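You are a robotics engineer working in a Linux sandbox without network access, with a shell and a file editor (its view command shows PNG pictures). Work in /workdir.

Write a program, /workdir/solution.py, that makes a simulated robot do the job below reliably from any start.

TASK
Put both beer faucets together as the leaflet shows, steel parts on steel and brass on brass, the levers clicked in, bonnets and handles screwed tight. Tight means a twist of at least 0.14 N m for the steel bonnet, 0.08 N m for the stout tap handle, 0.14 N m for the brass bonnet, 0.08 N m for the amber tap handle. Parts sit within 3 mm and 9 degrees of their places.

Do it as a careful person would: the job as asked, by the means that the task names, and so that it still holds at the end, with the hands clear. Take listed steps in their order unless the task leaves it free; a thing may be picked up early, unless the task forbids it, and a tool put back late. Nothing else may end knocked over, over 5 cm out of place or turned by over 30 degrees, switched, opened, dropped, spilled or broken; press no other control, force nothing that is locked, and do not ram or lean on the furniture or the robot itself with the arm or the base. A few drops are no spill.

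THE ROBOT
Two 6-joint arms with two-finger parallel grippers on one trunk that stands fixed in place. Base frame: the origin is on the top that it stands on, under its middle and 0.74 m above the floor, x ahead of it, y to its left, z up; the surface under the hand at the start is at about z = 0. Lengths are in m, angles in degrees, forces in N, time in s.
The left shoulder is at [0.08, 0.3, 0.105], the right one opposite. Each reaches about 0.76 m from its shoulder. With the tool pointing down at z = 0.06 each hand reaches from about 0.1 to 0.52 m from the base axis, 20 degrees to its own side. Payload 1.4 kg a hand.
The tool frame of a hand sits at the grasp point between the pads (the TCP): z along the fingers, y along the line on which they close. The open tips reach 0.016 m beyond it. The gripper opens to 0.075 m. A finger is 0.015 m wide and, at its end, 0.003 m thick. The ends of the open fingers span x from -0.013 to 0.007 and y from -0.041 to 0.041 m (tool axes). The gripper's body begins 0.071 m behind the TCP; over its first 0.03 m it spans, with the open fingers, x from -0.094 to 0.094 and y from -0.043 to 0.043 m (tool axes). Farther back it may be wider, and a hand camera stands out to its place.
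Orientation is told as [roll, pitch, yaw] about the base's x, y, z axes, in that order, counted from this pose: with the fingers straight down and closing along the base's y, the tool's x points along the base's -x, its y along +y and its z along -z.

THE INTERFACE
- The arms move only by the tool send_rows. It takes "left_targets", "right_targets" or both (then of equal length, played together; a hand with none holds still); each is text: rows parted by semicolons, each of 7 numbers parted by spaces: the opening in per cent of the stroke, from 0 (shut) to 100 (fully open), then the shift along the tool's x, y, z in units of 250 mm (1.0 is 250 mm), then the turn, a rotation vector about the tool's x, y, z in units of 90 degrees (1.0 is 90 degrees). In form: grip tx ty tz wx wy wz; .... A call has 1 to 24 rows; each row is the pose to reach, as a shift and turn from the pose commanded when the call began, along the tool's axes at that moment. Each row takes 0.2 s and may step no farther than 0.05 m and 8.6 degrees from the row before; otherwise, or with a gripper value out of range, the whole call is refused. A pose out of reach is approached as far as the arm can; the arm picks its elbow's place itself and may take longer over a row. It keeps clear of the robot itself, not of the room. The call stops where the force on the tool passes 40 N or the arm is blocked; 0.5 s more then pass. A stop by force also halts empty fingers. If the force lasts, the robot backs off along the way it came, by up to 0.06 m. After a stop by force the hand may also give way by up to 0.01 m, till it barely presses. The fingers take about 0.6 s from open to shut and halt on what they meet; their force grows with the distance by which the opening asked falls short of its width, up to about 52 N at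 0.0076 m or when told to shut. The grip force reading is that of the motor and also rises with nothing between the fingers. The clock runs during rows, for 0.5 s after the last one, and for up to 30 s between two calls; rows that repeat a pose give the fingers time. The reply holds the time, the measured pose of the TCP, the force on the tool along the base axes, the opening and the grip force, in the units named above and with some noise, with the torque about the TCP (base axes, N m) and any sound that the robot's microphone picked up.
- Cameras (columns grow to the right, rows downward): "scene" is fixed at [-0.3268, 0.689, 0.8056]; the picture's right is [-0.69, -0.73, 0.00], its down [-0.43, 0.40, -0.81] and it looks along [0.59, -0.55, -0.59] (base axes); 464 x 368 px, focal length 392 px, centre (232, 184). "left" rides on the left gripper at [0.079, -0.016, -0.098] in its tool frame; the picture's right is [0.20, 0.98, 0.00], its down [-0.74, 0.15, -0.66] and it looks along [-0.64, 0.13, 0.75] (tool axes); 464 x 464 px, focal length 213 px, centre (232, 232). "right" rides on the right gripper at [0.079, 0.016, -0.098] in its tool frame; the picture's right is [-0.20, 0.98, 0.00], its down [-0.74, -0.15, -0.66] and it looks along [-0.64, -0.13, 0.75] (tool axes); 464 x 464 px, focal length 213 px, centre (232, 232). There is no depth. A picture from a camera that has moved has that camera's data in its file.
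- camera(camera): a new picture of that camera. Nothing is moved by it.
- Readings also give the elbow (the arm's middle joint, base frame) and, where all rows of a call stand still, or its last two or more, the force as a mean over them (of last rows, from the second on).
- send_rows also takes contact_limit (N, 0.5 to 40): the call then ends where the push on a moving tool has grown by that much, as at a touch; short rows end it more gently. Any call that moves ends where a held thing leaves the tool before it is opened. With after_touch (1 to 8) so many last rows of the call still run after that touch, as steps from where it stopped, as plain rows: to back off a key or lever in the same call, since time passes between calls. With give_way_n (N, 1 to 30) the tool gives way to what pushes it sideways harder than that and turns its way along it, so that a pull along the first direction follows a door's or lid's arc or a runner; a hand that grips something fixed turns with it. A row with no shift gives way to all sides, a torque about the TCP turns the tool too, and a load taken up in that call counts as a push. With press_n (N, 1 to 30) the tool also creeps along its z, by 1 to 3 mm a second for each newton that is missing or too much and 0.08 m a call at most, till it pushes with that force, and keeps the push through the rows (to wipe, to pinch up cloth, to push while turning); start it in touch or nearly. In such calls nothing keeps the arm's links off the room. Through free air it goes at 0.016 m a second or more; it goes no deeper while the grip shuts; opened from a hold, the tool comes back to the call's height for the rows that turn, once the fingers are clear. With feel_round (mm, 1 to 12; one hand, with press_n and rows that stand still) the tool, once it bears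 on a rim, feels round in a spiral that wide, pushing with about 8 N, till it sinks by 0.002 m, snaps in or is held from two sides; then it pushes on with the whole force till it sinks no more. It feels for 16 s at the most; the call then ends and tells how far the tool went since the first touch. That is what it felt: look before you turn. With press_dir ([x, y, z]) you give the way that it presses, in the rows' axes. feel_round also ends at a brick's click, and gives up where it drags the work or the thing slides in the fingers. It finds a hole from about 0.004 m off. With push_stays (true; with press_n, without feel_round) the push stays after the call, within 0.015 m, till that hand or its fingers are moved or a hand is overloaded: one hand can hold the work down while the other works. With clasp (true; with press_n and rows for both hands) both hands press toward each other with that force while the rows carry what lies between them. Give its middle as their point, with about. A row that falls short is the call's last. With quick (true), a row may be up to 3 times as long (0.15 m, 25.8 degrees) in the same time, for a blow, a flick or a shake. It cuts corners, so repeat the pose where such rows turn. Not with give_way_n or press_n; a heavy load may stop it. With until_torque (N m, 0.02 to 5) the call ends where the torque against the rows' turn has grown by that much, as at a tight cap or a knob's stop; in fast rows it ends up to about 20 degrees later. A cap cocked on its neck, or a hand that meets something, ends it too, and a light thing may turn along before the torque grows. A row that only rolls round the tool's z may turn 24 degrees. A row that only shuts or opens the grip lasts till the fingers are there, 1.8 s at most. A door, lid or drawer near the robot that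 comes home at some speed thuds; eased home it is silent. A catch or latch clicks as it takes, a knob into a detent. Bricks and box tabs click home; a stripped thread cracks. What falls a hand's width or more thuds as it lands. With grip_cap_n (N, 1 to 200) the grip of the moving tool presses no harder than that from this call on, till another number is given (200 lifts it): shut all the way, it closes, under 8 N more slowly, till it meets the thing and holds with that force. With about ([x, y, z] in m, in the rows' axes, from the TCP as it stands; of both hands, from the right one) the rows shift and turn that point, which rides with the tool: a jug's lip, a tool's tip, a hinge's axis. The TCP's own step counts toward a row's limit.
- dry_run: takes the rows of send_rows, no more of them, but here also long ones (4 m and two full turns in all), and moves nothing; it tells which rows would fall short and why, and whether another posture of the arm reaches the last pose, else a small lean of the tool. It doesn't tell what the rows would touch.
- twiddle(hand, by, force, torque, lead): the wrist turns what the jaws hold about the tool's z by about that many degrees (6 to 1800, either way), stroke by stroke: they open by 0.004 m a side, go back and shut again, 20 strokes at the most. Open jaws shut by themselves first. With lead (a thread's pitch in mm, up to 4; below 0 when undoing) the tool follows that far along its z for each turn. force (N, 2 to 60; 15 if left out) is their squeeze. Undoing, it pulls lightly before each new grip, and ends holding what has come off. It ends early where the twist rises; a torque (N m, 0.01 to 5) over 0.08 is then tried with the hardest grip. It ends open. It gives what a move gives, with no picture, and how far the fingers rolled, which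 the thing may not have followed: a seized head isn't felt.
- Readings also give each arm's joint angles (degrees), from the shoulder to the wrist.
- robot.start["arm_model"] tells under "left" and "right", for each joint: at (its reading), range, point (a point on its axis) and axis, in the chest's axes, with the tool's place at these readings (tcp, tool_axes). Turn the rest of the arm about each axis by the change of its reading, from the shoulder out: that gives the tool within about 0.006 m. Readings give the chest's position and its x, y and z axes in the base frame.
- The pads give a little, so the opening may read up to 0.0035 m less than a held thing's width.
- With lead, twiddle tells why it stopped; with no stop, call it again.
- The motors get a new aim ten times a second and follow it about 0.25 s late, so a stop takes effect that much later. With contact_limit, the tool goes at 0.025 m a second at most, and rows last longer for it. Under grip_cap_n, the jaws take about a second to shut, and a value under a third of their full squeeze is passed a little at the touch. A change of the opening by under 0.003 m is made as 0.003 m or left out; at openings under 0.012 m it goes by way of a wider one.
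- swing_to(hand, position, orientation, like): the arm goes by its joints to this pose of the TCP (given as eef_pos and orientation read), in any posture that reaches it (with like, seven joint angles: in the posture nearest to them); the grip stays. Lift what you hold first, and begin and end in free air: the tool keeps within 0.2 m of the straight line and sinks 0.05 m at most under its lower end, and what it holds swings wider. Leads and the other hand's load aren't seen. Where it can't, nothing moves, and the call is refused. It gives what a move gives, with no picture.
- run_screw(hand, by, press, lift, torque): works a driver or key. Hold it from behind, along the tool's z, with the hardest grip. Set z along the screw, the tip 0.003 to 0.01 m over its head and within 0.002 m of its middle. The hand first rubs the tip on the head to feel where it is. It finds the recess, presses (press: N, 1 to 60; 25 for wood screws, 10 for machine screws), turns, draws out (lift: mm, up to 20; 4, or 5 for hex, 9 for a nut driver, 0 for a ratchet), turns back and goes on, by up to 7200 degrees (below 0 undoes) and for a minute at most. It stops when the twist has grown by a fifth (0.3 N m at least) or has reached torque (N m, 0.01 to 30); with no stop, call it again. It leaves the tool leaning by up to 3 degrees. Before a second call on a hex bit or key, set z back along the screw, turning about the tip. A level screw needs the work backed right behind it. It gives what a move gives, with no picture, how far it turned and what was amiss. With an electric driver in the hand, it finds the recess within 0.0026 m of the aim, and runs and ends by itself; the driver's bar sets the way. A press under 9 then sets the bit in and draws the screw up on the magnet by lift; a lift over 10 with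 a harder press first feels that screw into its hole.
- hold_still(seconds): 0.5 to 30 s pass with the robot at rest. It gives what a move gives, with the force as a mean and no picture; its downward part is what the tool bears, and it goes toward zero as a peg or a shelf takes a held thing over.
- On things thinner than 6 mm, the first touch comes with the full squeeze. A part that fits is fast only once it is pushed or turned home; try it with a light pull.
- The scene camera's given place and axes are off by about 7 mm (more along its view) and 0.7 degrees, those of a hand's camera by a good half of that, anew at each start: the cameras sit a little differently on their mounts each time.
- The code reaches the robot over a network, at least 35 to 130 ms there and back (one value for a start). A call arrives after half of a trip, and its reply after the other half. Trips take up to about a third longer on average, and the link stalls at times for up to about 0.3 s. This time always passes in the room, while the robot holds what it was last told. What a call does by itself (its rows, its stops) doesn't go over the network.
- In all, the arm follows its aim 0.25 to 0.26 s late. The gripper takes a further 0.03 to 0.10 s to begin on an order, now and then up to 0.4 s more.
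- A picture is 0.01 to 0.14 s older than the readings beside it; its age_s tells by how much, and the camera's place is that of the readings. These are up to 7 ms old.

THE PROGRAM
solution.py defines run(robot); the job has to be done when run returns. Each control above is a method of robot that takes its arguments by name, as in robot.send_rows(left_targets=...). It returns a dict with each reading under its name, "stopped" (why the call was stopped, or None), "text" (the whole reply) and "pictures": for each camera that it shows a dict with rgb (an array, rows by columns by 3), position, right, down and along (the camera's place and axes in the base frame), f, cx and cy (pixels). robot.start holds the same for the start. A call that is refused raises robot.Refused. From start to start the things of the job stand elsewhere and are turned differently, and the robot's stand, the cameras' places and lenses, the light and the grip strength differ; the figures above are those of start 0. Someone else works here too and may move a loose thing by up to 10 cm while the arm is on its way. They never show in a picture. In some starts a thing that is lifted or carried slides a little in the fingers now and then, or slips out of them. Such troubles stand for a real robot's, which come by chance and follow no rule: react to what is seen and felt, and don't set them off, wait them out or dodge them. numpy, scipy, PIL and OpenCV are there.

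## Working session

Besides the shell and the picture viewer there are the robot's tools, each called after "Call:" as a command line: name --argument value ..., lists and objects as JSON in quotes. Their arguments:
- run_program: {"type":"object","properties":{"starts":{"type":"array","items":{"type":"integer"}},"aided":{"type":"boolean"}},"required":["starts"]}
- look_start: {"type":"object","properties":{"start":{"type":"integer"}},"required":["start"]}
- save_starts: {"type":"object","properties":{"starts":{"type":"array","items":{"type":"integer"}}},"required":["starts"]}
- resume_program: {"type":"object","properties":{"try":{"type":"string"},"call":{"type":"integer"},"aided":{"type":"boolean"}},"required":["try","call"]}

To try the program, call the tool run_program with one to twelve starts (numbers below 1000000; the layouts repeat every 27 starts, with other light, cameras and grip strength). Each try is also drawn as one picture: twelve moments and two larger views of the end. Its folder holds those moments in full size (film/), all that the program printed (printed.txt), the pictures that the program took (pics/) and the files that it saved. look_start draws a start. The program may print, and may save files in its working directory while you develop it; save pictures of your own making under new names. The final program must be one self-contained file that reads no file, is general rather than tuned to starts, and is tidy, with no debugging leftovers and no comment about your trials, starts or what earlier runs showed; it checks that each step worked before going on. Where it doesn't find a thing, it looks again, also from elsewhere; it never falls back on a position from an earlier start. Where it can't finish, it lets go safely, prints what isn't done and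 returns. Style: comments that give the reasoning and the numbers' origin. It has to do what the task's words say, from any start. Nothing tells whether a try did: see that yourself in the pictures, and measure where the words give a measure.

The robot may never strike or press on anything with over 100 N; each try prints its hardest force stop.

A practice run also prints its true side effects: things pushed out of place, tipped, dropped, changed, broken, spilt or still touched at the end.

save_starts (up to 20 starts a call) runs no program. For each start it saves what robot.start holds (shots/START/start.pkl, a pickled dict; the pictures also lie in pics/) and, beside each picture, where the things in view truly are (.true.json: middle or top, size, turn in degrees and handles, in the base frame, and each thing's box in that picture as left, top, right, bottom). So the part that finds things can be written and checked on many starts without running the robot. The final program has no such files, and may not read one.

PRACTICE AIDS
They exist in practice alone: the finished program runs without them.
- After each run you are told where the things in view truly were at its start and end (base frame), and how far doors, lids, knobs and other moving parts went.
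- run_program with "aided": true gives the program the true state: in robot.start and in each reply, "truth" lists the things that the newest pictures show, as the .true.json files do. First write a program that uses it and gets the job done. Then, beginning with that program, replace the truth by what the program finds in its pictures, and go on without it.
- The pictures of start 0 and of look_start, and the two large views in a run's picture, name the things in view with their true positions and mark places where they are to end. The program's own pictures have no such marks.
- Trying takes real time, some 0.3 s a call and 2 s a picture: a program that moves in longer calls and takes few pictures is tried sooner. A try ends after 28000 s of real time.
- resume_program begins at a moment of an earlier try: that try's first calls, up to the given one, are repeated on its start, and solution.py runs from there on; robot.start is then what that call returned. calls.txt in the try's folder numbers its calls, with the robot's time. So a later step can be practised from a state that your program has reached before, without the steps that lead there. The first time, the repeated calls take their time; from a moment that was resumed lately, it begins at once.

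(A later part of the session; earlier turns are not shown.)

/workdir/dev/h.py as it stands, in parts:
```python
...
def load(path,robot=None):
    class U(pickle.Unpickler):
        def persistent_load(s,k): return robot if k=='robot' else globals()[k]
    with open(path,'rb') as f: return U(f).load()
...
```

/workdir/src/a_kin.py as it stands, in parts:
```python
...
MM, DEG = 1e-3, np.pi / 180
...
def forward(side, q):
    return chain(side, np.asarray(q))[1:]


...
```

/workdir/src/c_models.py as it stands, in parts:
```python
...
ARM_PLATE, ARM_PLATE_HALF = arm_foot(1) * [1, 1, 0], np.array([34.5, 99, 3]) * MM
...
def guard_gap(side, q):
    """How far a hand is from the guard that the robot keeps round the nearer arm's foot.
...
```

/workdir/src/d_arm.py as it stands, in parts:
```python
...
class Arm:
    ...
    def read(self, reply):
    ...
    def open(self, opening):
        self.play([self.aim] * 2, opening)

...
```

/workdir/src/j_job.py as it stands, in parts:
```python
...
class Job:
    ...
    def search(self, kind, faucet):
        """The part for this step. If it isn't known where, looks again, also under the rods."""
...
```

```bash
cd /workdir; cat > dev/an15.py <<'E'
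exec(open('/workdir/dev/lib.py').read())
D=[(-1,a,t) for a,op,t,*_ in pickle.load(open('runs/059_start0/dry.pkl','rb'))]; N0=len(D)
D+=[(s,a,t) for s,a,o,t in pickle.load(open('runs/067_start3/dry.pkl','rb'))]
R=[]
for i,(s,a,t) in enumerate(D):
    m=re.search(r'short: row ([\d, ]+) \(row \d+: ([^;]*); short by ([\d.]+) m and ([\d.]+)',t)
    bad=[int(x)-1 for x in m.group(1).split(',')] if m else []
    R.append((s,a,bad,m and m.group(2),m and float(m.group(3)),m and float(m.group(4)),i>=N0))
if __name__=='__main__':
    import collections; print(collections.Counter(r[3] for r in R))
    for s,a,bad,why,d,ang,new in R:
        if new and bad[0]==12:
            T,A=forward(s,a[11:]); u=np.linalg.norm(T[1]-T[0]); q=a[11]+(a[12]-a[11])*(1-d/u)
            print(s,bad[-1],d,'%.0f'%(u/MM),(guard_gap(s,np.r_[a[11:],[q]])/MM).round().astype(int),(forward(s,q)[0]/MM).round().astype(int),(T[3]/MM).round().astype(int))
    print(collections.Counter(round(r[4]/np.linalg.norm(np.diff(forward(r[0],r[1][r[2][0]-1:r[2][0]+1])[0],axis=0)),1) for r in R if r[2] and r[2][0]>8 and not r[6]))
E
python3 dev/an15.py | awk 'NR%3==1 || /Counter/'
```

```text
Counter({"the arm would meet the robot's body": 726, None: 8})
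1 15 0.022 30 [-2 -3 -3 -3 -4 -3] [ 111 -216   68] [ 111 -216   31]
1 15 0.029 30 [ 3  2  2  0 -4  2] [ 108 -215   74] [ 108 -216   30]
1 15 0.027 30 [-8 -8 -8 -9 -9 -8] [ 109 -217   73] [ 108 -218   31]
1 15 0.027 30 [7 6 6 6 6 7] [ 111 -217   73] [ 111 -217   31]
1 15 0.024 30 [ -8  -9  -9  -9 -11  -9] [ 110 -216   69] [ 109 -216   30]
1 15 0.023 30 [  5  -1  -7 -12 -18   4] [ 115 -211   66] [ 114 -211   28]
1 15 0.029 30 [-12 -12 -12 -13 -13 -12] [ 107 -218   76] [ 106 -218   32]
1 15 0.022 30 [-6 -7 -7 -7 -7 -7] [ 112 -217   68] [ 111 -217   31]
1 15 0.024 30 [ -6  -8 -10 -14 -18  -7] [ 112 -213   69] [ 112 -213   30]
1 15 0.03 30 [ -9  -9 -10 -10 -10  -9] [ 107 -218   77] [ 106 -219   32]
1 15 0.025 30 [5 4 4 4 3 4] [ 112 -218   71] [ 112 -218   31]
1 15 0.022 30 [-7 -8 -8 -8 -8 -8] [ 111 -216   68] [ 110 -216   31]
1 15 0.022 30 [-4 -5 -5 -5 -5 -4] [ 110 -216   67] [ 110 -216   30]
1 15 0.028 30 [-13 -14 -14 -14 -14 -13] [ 106 -218   76] [ 105 -219   33]
1 15 0.022 30 [ -9 -10 -10 -12 -16  -9] [ 108 -215   68] [ 107 -215   31]
1 15 0.024 30 [ -9 -10 -10 -11 -15 -10] [ 109 -215   69] [ 108 -216   30]
1 15 0.029 30 [ 0 -1 -1 -1 -1  0] [ 109 -217   75] [ 108 -218   31]
-1 15 0.012 54 [44  3  1 -1 -2 11] [ 107 -203   43] [ 102 -212   21]
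-1 15 0.017 54 [49  0  0  1  0 15] [ 106 -197   45] [  99 -211   20]
-1 14 0.017 54 [52  3  4  5  4 19] [ 107 -197   45] [ 100 -210   21]
-1 15 0.011 54 [47  2 -1 -3 -5 10] [ 104 -202   41] [ 100 -211   20]
-1 15 0.013 54 [ 37  -4  -8 -10 -12   4] [ 105 -203   43] [ 100 -213   20]
-1 14 0.012 54 [41  0  0  0  0 10] [ 111 -206   44] [ 105 -215   22]
-1 15 0.015 54 [ 41  -6  -9 -12 -14   7] [ 102 -201   43] [  97 -212   19]
-1 15 0.014 54 [45 -2 -5 -7 -9 10] [ 103 -201   42] [  98 -212   19]
-1 15 0.025 54 [ 36 -11 -10  -9  -7  10] [ 107 -192   49] [  97 -212   20]
-1 15 0.011 54 [ 44  -2  -5  -8 -10   6] [ 103 -203   41] [  99 -211   20]
-1 15 0.011 54 [40  0 -3 -6 -7  7] [ 105 -204   42] [ 101 -212   21]
-1 15 0.026 54 [39 -7 -7 -5 -3 15] [ 108 -190   49] [  98 -211   20]
-1 15 0.015 54 [ 40  -6 -10 -12 -15   6] [ 103 -200   43] [  97 -212   19]
-1 15 0.011 54 [43  0 -2 -4 -5  9] [ 105 -204   42] [ 100 -212   21]
-1 15 0.017 54 [50 -1 -2 -2 -1 15] [ 108 -199   46] [ 101 -212   21]
-1 15 0.02 54 [44 -5 -4 -4 -2 13] [ 106 -196   46] [  98 -211   20]
Counter({np.float64(0.7): 64, np.float64(0.2): 60, np.float64(0.5): 56, np.float64(0.8): 55, np.float64(0.3): 52, np.float64(1.0): 48, np.float64(0.6): 44, np.float64(0.9): 42, np.float64(0.4): 42, np.float64(1.1): 38, np.float64(1.2): 15})
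```

```bash
cd /workdir; cat > dev/an16.py <<'E'
exec(open('/workdir/dev/an15.py').read().split("if __name__")[0])
OK=[];EQ=[];BAD=[]
for s,a,bad,why,d,ang,new in R:
    T,A=forward(s,a); k=bad[0] if bad else len(a)
    for j in range(max(k-2,0),k): OK.append((s,T[j],A[j]))
    for j in range(k,len(a)):
        if j not in bad: OK.append((s,T[j],A[j]))
    if bad and k>(11 if new else 7) and ang==0:
        u=np.linalg.norm(T[k]-T[k-1])
        if d<0.93*u: EQ.append((s,T[k]+(T[k-1]-T[k])*d/u,A[k]))
        BAD.append((s,T[k],A[k]))
pack=lambda L:[np.array(x) for x in zip(*L)]
OK,EQ,BAD=pack(OK),pack(EQ),pack(BAD); print(len(OK[0]),len(EQ[0]),len(BAD[0]))
def gaps(x,S):
    s,T,A=S; x=x*MM; B=x[6:].reshape(-1,4); B=np.r_[B,B[2:]*[1,-1,1,1]]
    P=np.broadcast_to(B[:,:3],(len(s),len(B),3)).copy(); P[:,:,1]*=s[:,None]
    at=T[:,None]+P@A.swapaxes(1,2); at[...,1]=abs(at[...,1]); at-=ARM_PLATE
    plate=np.linalg.norm(at-np.clip(at,(x[0],-x[1],x[2]),(x[0],x[1],x[2])),axis=-1)
    post=np.linalg.norm(at-np.clip(at,(x[5],0,0),(x[5],0,x[3])),axis=-1)-x[4]
    return np.concatenate([plate-B[:,3],post-B[:,3]],1)/MM
def res(x,x0):
    return np.r_[gaps(x,EQ).min(1),np.minimum(gaps(x,OK).min(1)+1,0),np.maximum(gaps(x,BAD).min(1),0),(x-x0)/40]
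best=[]
rng=np.random.default_rng(0)
X0=np.array([0,71,50,135,26,0, 92,-19,-113,48, -59,0,-69,103, -11,36,-38,68, 0,10,0,54, -45,30,-100,80.])
for t in range(14):
    x0=X0+rng.normal(0,10,len(X0))*(t>0); r=least_squares(res,x0,args=(X0,),loss='soft_l1',max_nfev=60); best.append((r.cost,r.x))
for c,x in sorted(best,key=lambda b:b[0])[:4]:
    g=gaps(x,EQ); print('%.0f'%c,x[:6].round(),x[6:].reshape(-1,4).round().tolist(),'eq pct',np.percentile(g.min(1),[2,10,50,90,98]).round(1),'ok',np.percentile(gaps(x,OK).min(1),[0,1,3]).round(1),np.bincount(g.argmin(1)))
E
python3 dev/an16.py
```

```text
1489 486 611
1832 [  4.  73.  39. 131.  19.   0.] [[92.0, -19.0, -110.0, 55.0], [-52.0, -1.0, -70.0, 108.0], [3.0, 48.0, -33.0, 49.0], [-7.0, 27.0, 3.0, 57.0], [3.0, 62.0, -56.0, 47.0]] eq pct [-13.2  -5.3   0.6   5.3   9.1] ok [-16.5  -8.6  -4.5] [ 23  47  35  47  13  17  53  20 101  27   3   7  43   9  18  23]
1874 [  4.  73.  39. 131.  19.   1.] [[92.0, -19.0, -110.0, 54.0], [-45.0, -2.0, -68.0, 106.0], [-1.0, 54.0, -52.0, 53.0], [-7.0, 28.0, -1.0, 59.0], [-84.0, 48.0, -58.0, 58.0]] eq pct [-13.5  -5.1   0.6   5.4   9. ] ok [-16.9  -8.6  -4.6] [ 22  34  37  55   8  28  58   6 104  17  46   8   8  29  23   3]
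1896 [  4.  72.  38. 127.  18.   2.] [[92.0, -19.0, -108.0, 56.0], [-54.0, -2.0, -67.0, 107.0], [1.0, 55.0, -52.0, 53.0], [-7.0, -28.0, 0.0, 59.0], [-24.0, 85.0, -65.0, 27.0]] eq pct [-13.5  -5.3   0.5   5.8   9.4] ok [-17.8  -8.6  -4.4] [ 24  42  39  58   2  27  56   1 104  18  41  23   9  29   8   5]
1905 [  4.  72.  38. 127.  17.   2.] [[92.0, -19.0, -108.0, 56.0], [-54.0, -1.0, -67.0, 107.0], [1.0, 55.0, -51.0, 53.0], [-7.0, -28.0, 1.0, 59.0], [-26.0, 66.0, -66.0, 45.0]] eq pct [-14.2  -5.4   0.6   5.8   9.3] ok [-17.7  -8.6  -4.4] [ 24  42  38  58   4  27  56   1 104  18  40  23   9  29   8   5]
```

```bash
cd /workdir; cat > dev/an16.py <<'E'
import sys
exec(open('/workdir/dev/an15.py').read().split("if __name__")[0])
OPS=[op for a,op,*_ in pickle.load(open('runs/059_start0/dry.pkl','rb'))]+[0.025]*200
mode=sys.argv[1]
OK=[];EQ=[];BAD=[]
for (s,a,bad,why,d,ang,new),op in zip(R,OPS):
    T,A=forward(s,a); k=bad[0] if bad else len(a); o={'cur':0.024 if new else 0.075,'row':op,'const':0.075}[mode]
    for j in range(max(k-2,0),k): OK.append((s,T[j],A[j],o))
    if bad and k>(11 if new else 7) and ang==0:
        u=np.linalg.norm(T[k]-T[k-1])
        if d<0.93*u: EQ.append((s,T[k]+(T[k-1]-T[k])*d/u,A[k],o))
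        BAD.append((s,T[k],A[k],o))
pack=lambda L:[np.array(x) for x in zip(*L)]
OK,EQ,BAD=pack(OK),pack(EQ),pack(BAD); print(len(OK[0]),len(EQ[0]),len(BAD[0]))
NF=3
def gaps(x,S):
    s,T,A,o=S; x=x*MM; B=x[6:].reshape(-1,4)
    P=np.broadcast_to(B[:,:3],(len(s),len(B),3)).copy(); P[:,NF:,1]+=o[:,None]/2; P=np.concatenate([P,P[:,NF:]*[1,-1,1]],1); r=np.r_[B[:,3],B[NF:,3]]; P[:,:,1]*=s[:,None]
    at=T[:,None]+P@A.swapaxes(1,2); at[...,1]=abs(at[...,1]); at-=ARM_PLATE
    plate=np.linalg.norm(at-np.clip(at,(x[0],-x[1],x[2]),(x[0],x[1],x[2])),axis=-1)
    post=np.linalg.norm(at-np.clip(at,(x[5],0,0),(x[5],0,x[3])),axis=-1)-x[4]
    return np.concatenate([plate-r,post-r],1)/MM
def res(x,x0):
    return np.r_[gaps(x,EQ).min(1),np.minimum(gaps(x,OK).min(1)+1,0),np.maximum(gaps(x,BAD).min(1),0),(x-x0)/40]
best=[]
rng=np.random.default_rng(0)
X0=np.array([0,71,45,135,22,0, 92,-19,-113,50, -59,0,-69,103, 0,0,0,50, -11,5,-38,60, -5,0,0,54.])
for t in range(8):
    x0=X0+rng.normal(0,10,len(X0))*(t>0); r=least_squares(res,x0,args=(X0,),loss='soft_l1',max_nfev=60); best.append((r.cost,r.x))
for c,x in sorted(best,key=lambda b:b[0])[:2]:
    g=gaps(x,EQ); print(mode,'%.0f'%c,x[:6].round(),x[6:].reshape(-1,4).round().tolist(),'eq pct',np.percentile(g.min(1),[2,10,50,90,98]).round(1),'ok',np.percentile(gaps(x,OK).min(1),[0,1,3]).round(1),np.bincount(g.argmin(1)))
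E
python3 dev/an16.py cur & python3 dev/an16.py row; wait;  python3 dev/an16.py const
```

```text
1468 486 611
cur 1717 [  2.  71.  38. 135.  19.  -1.] [[93.0, -20.0, -111.0, 55.0], [-53.0, -1.0, -68.0, 109.0], [-1.0, 40.0, -11.0, 53.0], [2.0, 19.0, -50.0, 52.0], [-2.0, -3.0, 9.0, 53.0]] eq pct [-13.2  -5.    0.4   5.2   9.3] ok [-19.5  -8.8  -3.7] [ 22  45  23  32  45  31  76 104  29   0  46   8  21   4]
cur 1731 [  1.  69.  36. 133.  17.  -1.] [[93.0, -19.0, -111.0, 57.0], [-52.0, -1.0, -68.0, 111.0], [1.0, 3.0, 17.0, 49.0], [2.0, 18.0, -49.0, 55.0], [-2.0, -0.0, 7.0, 54.0]] eq pct [-13.1  -5.    0.4   5.2   9.5] ok [-18.6  -8.8  -4.1] [ 22  46  31  40  53  29  55 102  29   1  45   8  21   4]
1468 486 611
row 1940 [  3.  72.  38. 134.  18.  -0.] [[92.0, -19.0, -111.0, 56.0], [-51.0, -1.0, -70.0, 110.0], [-1.0, 1.0, 13.0, 50.0], [7.0, 41.0, -47.0, 47.0], [-4.0, 18.0, -1.0, 55.0]] eq pct [-15.2  -5.1   0.6   5.7   9.7] ok [-16.8  -8.9  -5. ] [ 23  53  58  34  40  24  36 102  35   1  42   7  23   8]
row 1944 [  3.  73.  38. 134.  18.  -0.] [[92.0, -19.0, -111.0, 55.0], [-49.0, -1.0, -71.0, 110.0], [-0.0, 5.0, 14.0, 48.0], [7.0, 41.0, -46.0, 46.0], [-5.0, 16.0, -1.0, 56.0]] eq pct [-15.6  -5.4   0.5   5.8   9.8] ok [-17.1  -8.7  -5. ] [ 22  55  47  35  41  23  45 102  36   1  39   7  24   9]
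1468 486 611
const 1875 [  3.  72.  38. 128.  17.   1.] [[92.0, -19.0, -109.0, 56.0], [-53.0, -1.0, -69.0, 109.0], [-1.0, -2.0, 12.0, 50.0], [0.0, 17.0, -52.0, 54.0], [-4.0, -4.0, -1.0, 55.0]] eq pct [-14.   -5.1   0.5   5.5   9.5] ok [-17.3  -8.5  -4.5] [ 24  46  52  37  44  28  33 101  27   1  46   7  28  12]
const 1876 [  3.  72.  38. 128.  17.   2.] [[92.0, -19.0, -109.0, 56.0], [-53.0, -1.0, -69.0, 109.0], [-1.0, 1.0, 13.0, 49.0], [0.0, 17.0, -52.0, 54.0], [-4.0, -5.0, -1.0, 55.0]] eq pct [-13.9  -5.1   0.5   5.5   9.5] ok [-17.3  -8.5  -4.6] [ 24  46  48  38  43  28  37 101  27   1  45   7  28  13]
```

```bash
cd /workdir; ls; ls src dev; wc -l src/*; ls runs | tail -20
```

```text
__pycache__
ck
dev
pics
runs
shots
solution.py
src
start0
tmp
dev:
an1.py
an10.py
an11.py
an12.py
an13.py
an14.py
an15.py
an16.py
an2.py
an3.py
an4.py
an5.py
an6.py
an7.py
an8.py
an9.py
base0.py
crop.py
dry.py
dry2.py
errfit.py
g1.py
gfit.py
h.py
kba.py
kba2.py
kin.py
kp.py
lib.py
mk.sh
mm.py
mont.py
ortho.py
plot.py
r1.py
reach.py
res.sh
sba.py
sfit.py
sfit2.py
sfm.py
shp.py
shp2.py
st.py
sub.py
t1.py
t2.py
t3.py
t4.py
t_cal.py
t_sur.py
why.py
x0.py
x1.py
x10.py
x2.py
x3.py
x4.py
x5.py
x6.py
x7.py
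x8.py
x9.py

src:
a_kin.py
b_edges.py
c_models.py
c_shapes.py
d_arm.py
e_calib.py
f_find.py
g_scene.py
h_plan.py
i_hands.py
j_job.py
k_run.py
   153 src/a_kin.py
   192 src/b_edges.py
   232 src/c_models.py
    97 src/c_shapes.py
   427 src/d_arm.py
   158 src/e_calib.py
   378 src/f_find.py
   231 src/g_scene.py
   234 src/h_plan.py
   254 src/i_hands.py
   414 src/j_job.py
    21 src/k_run.py
  2791 total
058_start5
058_start6
058_start8
059_start0
060_start5
061_start10
061_start11
061_start12
061_start13
061_start3
061_start9
062_start11
063_start11
064_start11
064_start3
064_start4
064_start5
065_start11
066_start3
067_start3
```

```bash
cd /workdir; cat src/a_kin.py src/c_models.py src/c_shapes.py
```

```text
import contextlib
import copy
import itertools
import re

import cv2
import numpy as np
from scipy.optimize import least_squares
from scipy.spatial.transform import Rotation

MM, DEG = 1e-3, np.pi / 180
UP = np.array([0.0, 0.0, 1.0])


# ======================================================================================
# Geometry
# ======================================================================================

def unit(v):
    return v / np.linalg.norm(v, axis=-1, keepdims=True)


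def turn(axis, angle):
    """Rotation matrices about the x (0), y (1) or z (2) axis; angle may be an array."""
    cos, sin = np.cos(angle), np.sin(angle)
    i, j = (axis + 1) % 3, (axis + 2) % 3
    m = np.zeros(np.shape(angle) + (3, 3))
    m[..., axis, axis] = 1
    m[..., i, i] = m[..., j, j] = cos
    m[..., j, i], m[..., i, j] = sin, -sin
    return m


def from_rotvec(v):
    return Rotation.from_rotvec(v).as_matrix()


def to_rotvec(m):
    return Rotation.from_matrix(m).as_rotvec()


def heading(angle):
    """Level unit vectors at these angles from the base's x."""
    return np.stack([np.cos(angle), np.sin(angle), np.zeros(np.shape(angle))], -1)


def azimuth(v):
    return np.arctan2(v[..., 1], v[..., 0])


def wrap(angle):
    return (angle + np.pi) % (2 * np.pi) - np.pi


def level_distance(a, b):
    return np.linalg.norm((np.asarray(a) - b)[..., :2], axis=-1)


FINGERS_DOWN = np.diag([-1.0, 1.0, -1.0])


def tool_axes(facing, lean, bank=0.0):
    """Tool axes with the fingers leaning from straight down toward the azimuth `facing`.

    The hand camera trails behind; the jaws close along a level line unless banked.
    """
    return turn(2, facing) @ turn(0, bank) @ turn(1, -np.asarray(lean)) @ FINGERS_DOWN


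# ======================================================================================
# Arm kinematics. Lengths and ranges are those of robot.start["arm_model"]; `side` is +1
# for the left arm and -1 for its mirror image, the right one.
# ======================================================================================

UPPER_ARM, FOREARM, ELBOW_BEND, WRIST = 0.264, 0.2522, 13.76 * DEG, 0.074
TCP_FROM_WRIST = np.array([0.044, 0.0, 0.1662])
JOINT_MIN = np.array([-148, -88, 2, -88, 2, -118]) * DEG
JOINT_MAX = np.array([173, 118, 175, 88, 178, 118]) * DEG


def arm_foot(side):
    return np.array([0.06, 0.3 * side, 0.105])


def chain(side, q):
    """Joint places (shoulder, elbow, wrist pitch, wrist yaw), TCP and tool axes for q."""
    yaw = turn(2, -side * q[..., 0])
    shoulder = arm_foot(side) + 0.02 * yaw[..., 0]
    elbow = shoulder + UPPER_ARM * (yaw @ turn(1, q[..., 1]))[..., 2]
    pitch = elbow + FOREARM * (yaw @ turn(1, q[..., 1] + q[..., 2] - ELBOW_BEND))[..., 2]
    link = yaw @ turn(1, q[..., 1] + q[..., 2] + q[..., 3])
    wrist = pitch + WRIST * link[..., 2]
    axes = link @ turn(0, -side * (q[..., 4] - np.pi / 2)) @ turn(2, -side * q[..., 5])
    return (shoulder, elbow, pitch, wrist), wrist + axes @ TCP_FROM_WRIST, axes


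def forward(side, q):
    return chain(side, np.asarray(q))[1:]


def inverse(side, tcp, axes):
    """Joint angles for tool poses (elbow up); NaN where the arm is too short."""
    wrist = tcp - axes @ TCP_FROM_WRIST - arm_foot(side)
    yaw = azimuth(wrist)
    local = turn(2, -yaw) @ axes
    sway = np.arcsin(np.clip(-local[..., 1, 2], -1, 1))
    pitch = np.arctan2(local[..., 0, 2], local[..., 2, 2]) % (2 * np.pi)
    rest = turn(0, -sway) @ turn(1, -pitch) @ local
    roll = np.arctan2(rest[..., 1, 0], rest[..., 0, 0])
    out = np.hypot(wrist[..., 0], wrist[..., 1]) - 0.02 - WRIST * np.sin(pitch)
    up = wrist[..., 2] - WRIST * np.cos(pitch)
    cos = (out**2 + up**2 - UPPER_ARM**2 - FOREARM**2) / (2 * UPPER_ARM * FOREARM)
    bend = np.arccos(np.where(abs(cos) <= 1, cos, np.nan))
    shoulder = np.arctan2(out, up) - np.arctan2(FOREARM * np.sin(bend),
                                                UPPER_ARM + FOREARM * np.cos(bend))
    elbow = bend + ELBOW_BEND
    return np.stack([-side * yaw, shoulder, elbow, pitch - shoulder - elbow,
                     np.pi / 2 - side * sway, -side * roll], -1)


def joint_room(q):
    """How far the nearest joint is from its end; negative where q can't be reached."""
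    return np.nan_to_num(np.minimum(q - JOINT_MIN, JOINT_MAX - q).min(-1), nan=-1.0)


# The links give under their own weight beyond the motors' encoders. Link masses (kg) are
# rough; the give per N m of each joint is scaled to them by camera measurement.
LINK_MASS = (1.4, 1.0, 0.45, 0.9)
JOINT_GIVE = np.array([0.0, 0.045, 0.11, 0.48, 1.0, 0.0]) * DEG


def sag(side, q):
    """Angles by which gravity turns the links beyond their motors."""
    joints, _, axes = chain(side, q)
    yaw = turn(2, -side * q[..., 0])
    sway_axis = -side * (yaw @ turn(1, q[..., 1] + q[..., 2] + q[..., 3]))[..., 0]
    masses = [(a + b) / 2 for a, b in zip(joints, joints[1:])] + [joints[3] + 0.06 * axes[..., 2]]
    torque = np.zeros(q.shape)
    for j, axis in enumerate([yaw[..., 1]] * 3 + [sway_axis]):
        moment = sum(kg * (at - joints[j]) for kg, at in zip(LINK_MASS[j:], masses[j:]))
        torque[..., j + 1] = 9.81 * (moment[..., 0] * axis[..., 1] - moment[..., 1] * axis[..., 0])
    return JOINT_GIVE * torque


def camera_mount(side, error=np.zeros(6)):
    """A hand camera's place and axes (right, down, along) in the tool frame.

    `error` is its shift and turn from the nominal mount that the interface states.
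    """
    along = unit(np.array([-0.643, 0.1332 * side, 0.7541]))
    right = unit(np.array([along[1], -along[0], 0.0]))
    axes = np.stack([right, np.cross(along, right), along], 1)
    return np.array([0.0786, -0.0163 * side, -0.098]) + error[:3], from_rotvec(error[3:]) @ axes


def corners(low, high):
    return np.array([[x, y, z] for x in (low[0], high[0]) for y in (low[1], high[1])
                     for z in (low[2], high[2])])


def ray_hits_box(eye, points, low, high):
    """Whether the box lies between the eye and each point."""
    way = points - eye
    way = np.where(abs(way) < 1e-9, 1e-9, way)
    a, b = (np.asarray(low) - eye) / way, (np.asarray(high) - eye) / way
    enter, leave = np.minimum(a, b).max(-1), np.maximum(a, b).min(-1)
    return (enter < leave) & (enter < 1) & (leave > 0)


# ======================================================================================
# The gripper as its own camera sees it. Finger points are (x, distance out from the pad,
# z) in the tool frame, triangulated from pictures at several openings.
# ======================================================================================

FINGER_BACK = [((5.67, 3.25, 12.08), (5.64, 6.89, -8.13), (0, 1, 0), 8),
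               ((5.82, 8.43, -14.56), (5.91, 22.1, -47.37), (0, 1, 0), 14),
               ((5.57, 0.6, 14.7), (5.57, 1.8, 14.7), (0, 0, 1), 1)]
FINGER_PAD = [((-9.0, -0.2, 10.57), (-34.54, 1.15, -17.33), (-1, -1, 0), 12),
              ((3.5, 0.15, 15.05), (-6.5, 0.06, 14.44), (0, -1, 1), 3)]
FINGER_PIECES = [
    np.array([(x, y, z) for x, z, thick in [(6, 15, 3), (-7, 15, 3), (6, -11, 7.5), (-29, -11, 7.5)]
              for y in (-0.3, thick)]) * MM,
    np.array([(x, y, z) for x, z, thick in [(6, -11, 7.5), (-29, -11, 7.5), (7, -54, 26),
                                            (8, -70, 26), (-60, -33, 10), (-94, -50, 14),
                                            (-94, -70, 26)] for y in (0.5, thick)]) * MM]
GRIPPER_BODY = corners((-0.094, -0.052, -0.16), (0.004, 0.052, -0.066))


def on_finger(points, finger, opening):
    return np.asarray(points) * [1, finger, 1] + [0, finger * opening / 2, 0]


def finger_edges(opening):
    """The outlines of open fingers, dark against whatever lies behind them."""
    parts = []
    for finger in (-1, 1):
        for a, b, outward, count in FINGER_BACK + FINGER_PAD:
            a, b = on_finger(np.array([a, b]) * MM, finger, opening)
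            parts.append(Edges.line(a, b, np.array(outward) * [1, finger, 1], 1,
                                    np.linalg.norm(b - a) / count))
    return Edges.join(parts)


def gripper_mask(view, mount, opening, margin=3):
    mask = np.zeros(view.rgb.shape[:2], np.uint8)
    pieces = [on_finger(piece, finger, opening) for piece in FINGER_PIECES for finger in (-1, 1)]
    for piece in pieces + [GRIPPER_BODY]:
        outline = cv2.convexHull((16 * view.pixels(piece, mount)).astype(np.int32))
        cv2.fillConvexPoly(mask, outline, 1, shift=4)
    return cv2.dilate(mask, disc(margin))


# ======================================================================================
# The faucet stand, in its own frame: origin under the middle of its plate, x from the
# spouts to the back, y toward the steel faucet. Measured from calibrated pictures.
# ======================================================================================

PLATE = np.array([(-97.2, -134.5, 0.0), (97.2, 134.5, 4.0)]) * MM
PLATE_NEAR_EDGE = 3.2 * MM  # its sides mirror the mat, so a near edge shows at this height
TRAY, TRAY_ROUND = np.array([(-87.8, -105.1, 4.2), (8.3, 105.1, 14.5)]) * MM, 2.3 * MM
TOWER, TOWER_ROUND = np.array([(12.9, -109.5, 4.2), (81.7, 109.5, 122.1)]) * MM, 4.9 * MM
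BOLT = np.array([85.0, 122.0, 7.0]) * MM  # the top of one of the four in the plate's corners
LABEL_MIDDLE, LABEL_HALF = np.array([47.3, 60.0, 122.8]) * MM, np.array([10.0, 32.0]) * MM
NECK_RIM = np.array([-42.5, 60.0, 130.9]) * MM
FAUCET_BOXES = np.array([[(-84, -14, 78), (15, 14, 110)], [(-88, -9, 45), (-68, 9, 90)],
                         [(-4, -19, 74), (15, 19, 114)]]) * MM


def box_outline(eye, box, rounding, skip):
    """The outline of a dark box with rounded edges. `skip` names edges by their way out."""
    low, high = box[0] + rounding, box[1] - rounding
    parts = []
    for along in np.eye(3)[high - low > 0.03]:
        for signs in ((-1, -1), (-1, 1), (1, -1), (1, 1)):
            out = np.insert(signs, along.argmax(), 0)
            corner = np.where(out > 0, high, low)
            to_eye = (eye - corner) * (1 - along)
            across = unit(np.cross(along, to_eye))
            normal = np.sign(across @ out) * across + rounding * to_eye / (to_eye @ to_eye)
            if (normal * out + along).min() > 0.05 and not skip(out):
                start = corner + rounding * normal
                parts.append(Edges.line(start + 6 * MM * along,
                                        start + (high - low - 6 * MM) * along, normal, 1, 7 * MM))
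    return parts


def stand_edges(eye):
    """The edges of the stand that show clearly from a point in its frame."""
    # Where tray and tower meet, dark lies on dark and the edge is unsure.
    parts = box_outline(eye, TRAY, TRAY_ROUND, lambda out: out[0] > 0)
    parts += box_outline(eye, TOWER, TOWER_ROUND, lambda out: out[2] < 0)
    for across, along in (np.eye(3)[:2], np.eye(3)[1::-1]):
        for out in (-across, across):
            middle = out * PLATE[1]
            middle[2] = PLATE_NEAR_EDGE if (eye - middle) @ out > 0 else PLATE[1, 2]
            reach = along * (PLATE[1] - 8 * MM)
            parts.append(Edges.line(middle - reach, middle + reach, out, 0, 7 * MM))
            for side in (-1, 1) if eye[2] > 0.15 else ():
                middle = LABEL_MIDDLE * [1, side, 1] + out * (LABEL_HALF @ across[:2])
                reach = along * (LABEL_HALF @ along[:2] - 2 * MM)
                parts.append(Edges.line(middle - reach, middle + reach, out, -1))
    edges = Edges.join(parts)
    hidden = ray_hits_box(eye, edges.points, TOWER[0] + 4 * MM, TOWER[1] - 4 * MM)
    neck = np.array([(-57, -15, 100), (-27, 15, 133)]) * MM
    for side in (-1, 1):
        for low, high in [*FAUCET_BOXES, neck] + np.array([0, side * NECK_RIM[1], 0]):
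            hidden |= ray_hits_box(eye, edges.points, low, high)
    return edges[~hidden]


# ======================================================================================
# Obstacles
# ======================================================================================

class Solid:
    """A box (3 half sizes) or a cylinder about its z (radius, half length), maybe padded."""

    def __init__(self, middle, half, axes=np.eye(3), pad=0.0):
        self.middle, self.half = np.asarray(middle, float), np.asarray(half, float)
        self.axes, self.pad = axes, pad

    @staticmethod
    def box(low, high):
        return Solid((np.asarray(low) + high) / 2, (np.asarray(high) - low) / 2)

    @staticmethod
    def rod(a, b, radius):
        a, b = np.asarray(a, float), np.asarray(b, float)
        return Solid((a + b) / 2, (radius, np.linalg.norm(b - a) / 2), axes_about(b - a))

    def moved(self, place, axes):
        return Solid(axes @ self.middle + place, self.half, axes @ self.axes, self.pad)

    def hull(self, margin=0.0):
        half = self.half + self.pad + margin
        if len(half) == 3:
            return corners(-half, half) @ self.axes.T + self.middle
        rim = half[0] * heading(np.arange(0, 360, 30) * DEG)
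        return np.r_[rim - half[1] * UP, rim + half[1] * UP] @ self.axes.T + self.middle

    def distance(self, points):
        local = abs((points - self.middle) @ self.axes)
        if len(self.half) == 2:
            local = np.stack([np.hypot(local[..., 0], local[..., 1]), local[..., 2]], -1)
        beyond = local - self.half
        return (np.sqrt((np.maximum(beyond, 0)**2).sum(-1)) + np.minimum(beyond.max(-1), 0)
                - self.pad)


def axes_about(direction):
    """Some right-handed axes whose z is the given direction."""
    z = unit(np.asarray(direction, float))
    x = unit(np.cross(UP if abs(z[2]) < 0.9 else [0.0, 1.0, 0.0], z))
    return np.stack([x, np.cross(z, x), z], 1)


def stand_solids():
    """The plate and the tray first, then all that stands on them."""
    solids = [Solid.box(*PLATE), Solid.box(*TRAY), Solid.box(*TOWER)]
    for side in (-1, 1):
        solids += [Solid.box(*box) for box in FAUCET_BOXES + [0, side * NECK_RIM[1], 0]]
        rim = NECK_RIM * [1, side, 1]
        solids.append(Solid.rod(rim - 0.03 * UP, rim, 12 * MM))
        solids += [Solid.rod(top * [1, 1, 0], top, 6 * MM) for top in BOLT * [[1, side, 1], [-1, side, 1]]]
    return solids


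ARM_PLATE, ARM_PLATE_HALF = arm_foot(1) * [1, 1, 0], np.array([34.5, 99, 3]) * MM


def robot_solids():
    """What doesn't move of the robot."""
    # The mast between the arms: its foot, its leaning pole and the room under its head.
    solids = [Solid.rod((0, 0, 0), (0, 0, 0.05), 0.051), Solid.rod((0, 0, 0), (0, 0, 0.09), 0.043),
              Solid.rod((0, 0, 0.07), (-0.2, 0, 0.55), 0.033),
              Solid.rod((0, 0, 0.07), (-0.1, 0, 0.65), 0.033)]
    for side in (-1, 1):
        # An arm's plate, its base motor and the room that its shoulder sweeps.
        foot = ARM_PLATE * [1, side, 1]
        solids += [Solid(foot, ARM_PLATE_HALF), Solid.rod(foot, foot + 0.07 * UP, 0.039),
                   Solid.rod(foot + 0.06 * UP, foot + 0.14 * UP, 0.06)]
    return solids


def hand_balls(side, opening):
    """Balls (x, y, z, radius in the tool frame) that cover the gripper and its camera."""
    finger = [(x, 1.5, 13.3, 1.7) for x in (4.3, 0.8, -2.7, -6)]
    finger += [(x, 2, 8, 2.2) for x in (3.8, -4, -10.5)] + [(x, 2.5, 1, 3) for x in (3, -6, -16)]
    finger += [(x, 3.5, -9, 4) for x in (2, -11, -24)] + [(x, 6, -22, 6.5) for x in (0, -18, -38)]
    finger += [(x, 9, -37, 10) for x in (-3, -28, -55)]
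    finger += [(x, 13, -57, 14) for x in (-6, -32, -58, -82)]
    finger = np.array(finger) * MM
    balls = [np.c_[on_finger(finger[:, :3], sign, opening), finger[:, 3]] for sign in (-1, 1)]
    body = [(x, y, -84, 20) for x in (-10, -44, -78) for y in (-34, 0, 34)]
    body += [(-44, 0, z, 36) for z in (-115, -145)]
    body += [(87, -18 * side, -107, 24), (55, -12 * side, -128, 15), (20, -6 * side, -146, 15)]
    return np.concatenate(balls + [np.array(body) * MM])


def guard_gap(side, q):
    """How far a hand is from the guard that the robot keeps round the nearer arm's foot.

    The guard is far coarser than the parts; this is a fit to dry_run's refusals, good to 8 mm.
    """
    tcp, axes = forward(side, q)
    balls = np.array([(92, -19 * side, -113, 48), (-59, 0, -69, 103),
                      (-11, -36, -38, 68), (-11, 36, -38, 68)]) * MM
    at = tcp[..., None, :] + balls[:, :3] @ axes.swapaxes(-1, -2)
    at[..., 1] = abs(at[..., 1])
    at -= ARM_PLATE
    plate = np.linalg.norm(at - np.clip(at, (0.004, -0.071, 0.05), (0.004, 0.071, 0.05)), axis=-1)
    post = np.linalg.norm(at - np.clip(at, 0, (0, 0, 0.135)), axis=-1) - 0.026
    return (np.minimum(plate, post) - balls[:, 3]).min(-1)


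def link_balls(side, q):
    """Places and radii of balls that cover the upper arm, the forearm and the wrist."""
    (shoulder, elbow, pitch, wrist), _, _ = chain(side, q)
    yaw = turn(2, -side * q[..., 0])
    forearm = (yaw @ turn(1, q[..., 1] + q[..., 2]))[..., 2]
    motor_side = -(yaw @ turn(1, q[..., 1] + q[..., 2] + q[..., 3]))[..., 0]
    places = [shoulder + share * (elbow - shoulder) for share in (0.3, 0.5, 0.7, 1.0)]
    places += [pitch - back * forearm for back in (0.21, 0.15, 0.1, 0.05, 0.0)]
    places += [wrist, wrist + 0.057 * motor_side]
    return np.stack(places, -2), np.array([45, 45, 45, 60, 58, 42, 42, 42, 48, 50, 43]) * MM


# ======================================================================================
# The parts are all turned on a lathe. A shape is its profile: (height, radius) corners in
# mm from the end that goes down, measured from close pictures.
# ======================================================================================

class Shape:
    def __init__(self, profile, creases=()):
        self.profile = np.array(profile, float) * MM
        self.creases = np.array(creases, float).reshape(-1, 2) * MM  # circles on the top face
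        self.length, self.radius = self.profile.max(0)

    def radius_at(self, height):
        return np.interp(height, *self.profile.T)

    def covers(self, points, margin=0.0):
        """Whether points in the shape's frame lie inside it."""
        return ((np.hypot(points[..., 0], points[..., 1]) < self.radius_at(points[..., 2]) + margin)
                & (points[..., 2] > -margin) & (points[..., 2] < self.length + margin))

    def edges(self, eye, spacing):
        """The outline, and the creases in view, seen from a point in the shape's frame."""
        off_axis, toward = np.hypot(eye[0], eye[1]) + 1e-9, azimuth(eye)
        heights, radii = self.profile.T
        slopes = np.diff(radii) / np.diff(heights)
        # Each band between two corners faces the eye within this angle to either side.
        facing = np.arccos(np.clip((radii[1:] + slopes * (eye[2] - heights[1:])) / off_axis, -1, 1))
        facing = np.r_[np.pi * (eye[2] < 0), facing, np.pi * (eye[2] > self.length)]
        parts = []

        def arc(height, radius, low, high):
            count = round((high - low) * radius / spacing)
            angles = low + (high - low) * (np.arange(count) + 0.5) / max(count, 1)
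            out = heading(toward + np.r_[angles, -angles])
            parts.append(Edges(radius * out + height * UP, np.cross(UP, out), out))

        for k, (height, radius) in enumerate(self.profile):
            if k in (0, len(slopes)) or slopes[k] < slopes[k - 1]:
                arc(height, radius, *sorted(facing[k:k + 2]))
            if k < len(slopes) and 0 < facing[k + 1] < np.pi:
                for out in heading(toward + np.array([-1, 1]) * facing[k + 1]):
                    a, b = radii[k:k + 2, None] * out + heights[k:k + 2, None] * UP
                    if np.linalg.norm(b - a) > spacing / 2:
                        parts.append(Edges.line(a, b, out, 0, spacing))
        edges = Edges.join(parts)
        # Where the profile narrows again, the part hides some of its own outline.
        way = unit(eye - edges.points)[:, None] * np.arange(2, 30, 2)[:, None] * MM
        parts = [edges[~self.covers(edges.points[:, None] + way, -0.2 * MM).any(1)]]
        for height, radius in self.creases if eye[2] > self.length else ():
            arc(height, radius, 0, np.pi)
        return Edges.join(parts)

    def horizon(self, eye, up, spacing):
        """The outline that a mirroring part shows: its lower sides only mirror the mat."""
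        if up[2] > 0.9:
            out = heading(np.linspace(0, 2 * np.pi, round(2 * np.pi * self.radius / spacing))[1:])
            return Edges((self.radius - 0.4 * MM) * out + (self.length - 0.4 * MM) * UP,
                         np.cross(UP, out), out)
        heights = np.linspace(0, self.length, round(self.length / spacing) + 2)
        radii = self.radius_at(heights)
        around = heading(azimuth(up) + np.linspace(-np.pi, np.pi, 49))
        points = radii[:, None, None] * around + heights[:, None, None] * UP
        normals = unit(around - np.gradient(radii, heights)[:, None, None] * UP)
        to_eye = unit(eye - points)
        facing = (normals * to_eye).sum(-1)
        rise = 2 * facing * (normals @ up) - to_eye @ up  # of the mirrored ray
        rows, columns = np.nonzero((rise[:, 1:] * rise[:, :-1] < 0) & (facing[:, 1:] > 0.15))
        share = rise[rows, columns] / (rise[rows, columns] - rise[rows, columns + 1])
        step = points[rows, columns + 1] - points[rows, columns]
        meridian = np.cross(normals[rows, columns], unit(step))
        parts = [Edges(points[rows, columns] + share[:, None] * step, meridian,
                       unit(step) * np.sign(rise[rows, columns])[:, None])]
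        for end, out in ((0, -UP), (-1, UP)):
            lit = (rise[end] > 0.3) & (facing[end] > 0.15) & (np.arange(49) % 3 == 0)
            parts.append(Edges(points[end, lit], np.cross(UP, around[lit]), out))
        return Edges.join(parts)


def ring(height, radius, chamfer, creases):
    return Shape([(0, radius - chamfer), (chamfer, radius), (height - chamfer, radius),
                  (height, radius - chamfer)], creases)


def ball(middle, radius, first, last):
    return [(middle - radius * np.cos(angle), radius * np.sin(angle))
            for angle in np.linspace(first, last, 8) * DEG]


SEAT = ring(9.0, 8.3, 0.8, [(7.3, 4.4)])
CUP = ring(11.0, 8.3, 0.8, [(9.5, 5.1)])
COLLAR = ring(14.0, 8.5, 0.8, [(13.0, 5.1)])
BONNET = ring(17.0, 15.5, 1.2, [(17.0, 5.8)])
LEVER = Shape([(0, 2.85), (6.8, 3.4), *ball(13.8, 7.75, 38, 132), (20.1, 4.6), (47.5, 4.6),
               (48, 4.35), (60.2, 4.35), (60.8, 3.7)])
HANDLE = Shape([(0, 7.8), (15, 7.8), (15.5, 8.75), (55, 11.65), (75, 13.05), (88, 13.85),
                (94, 13.95), (98, 12.9), (101.5, 10.3), (104, 5.5)])
```

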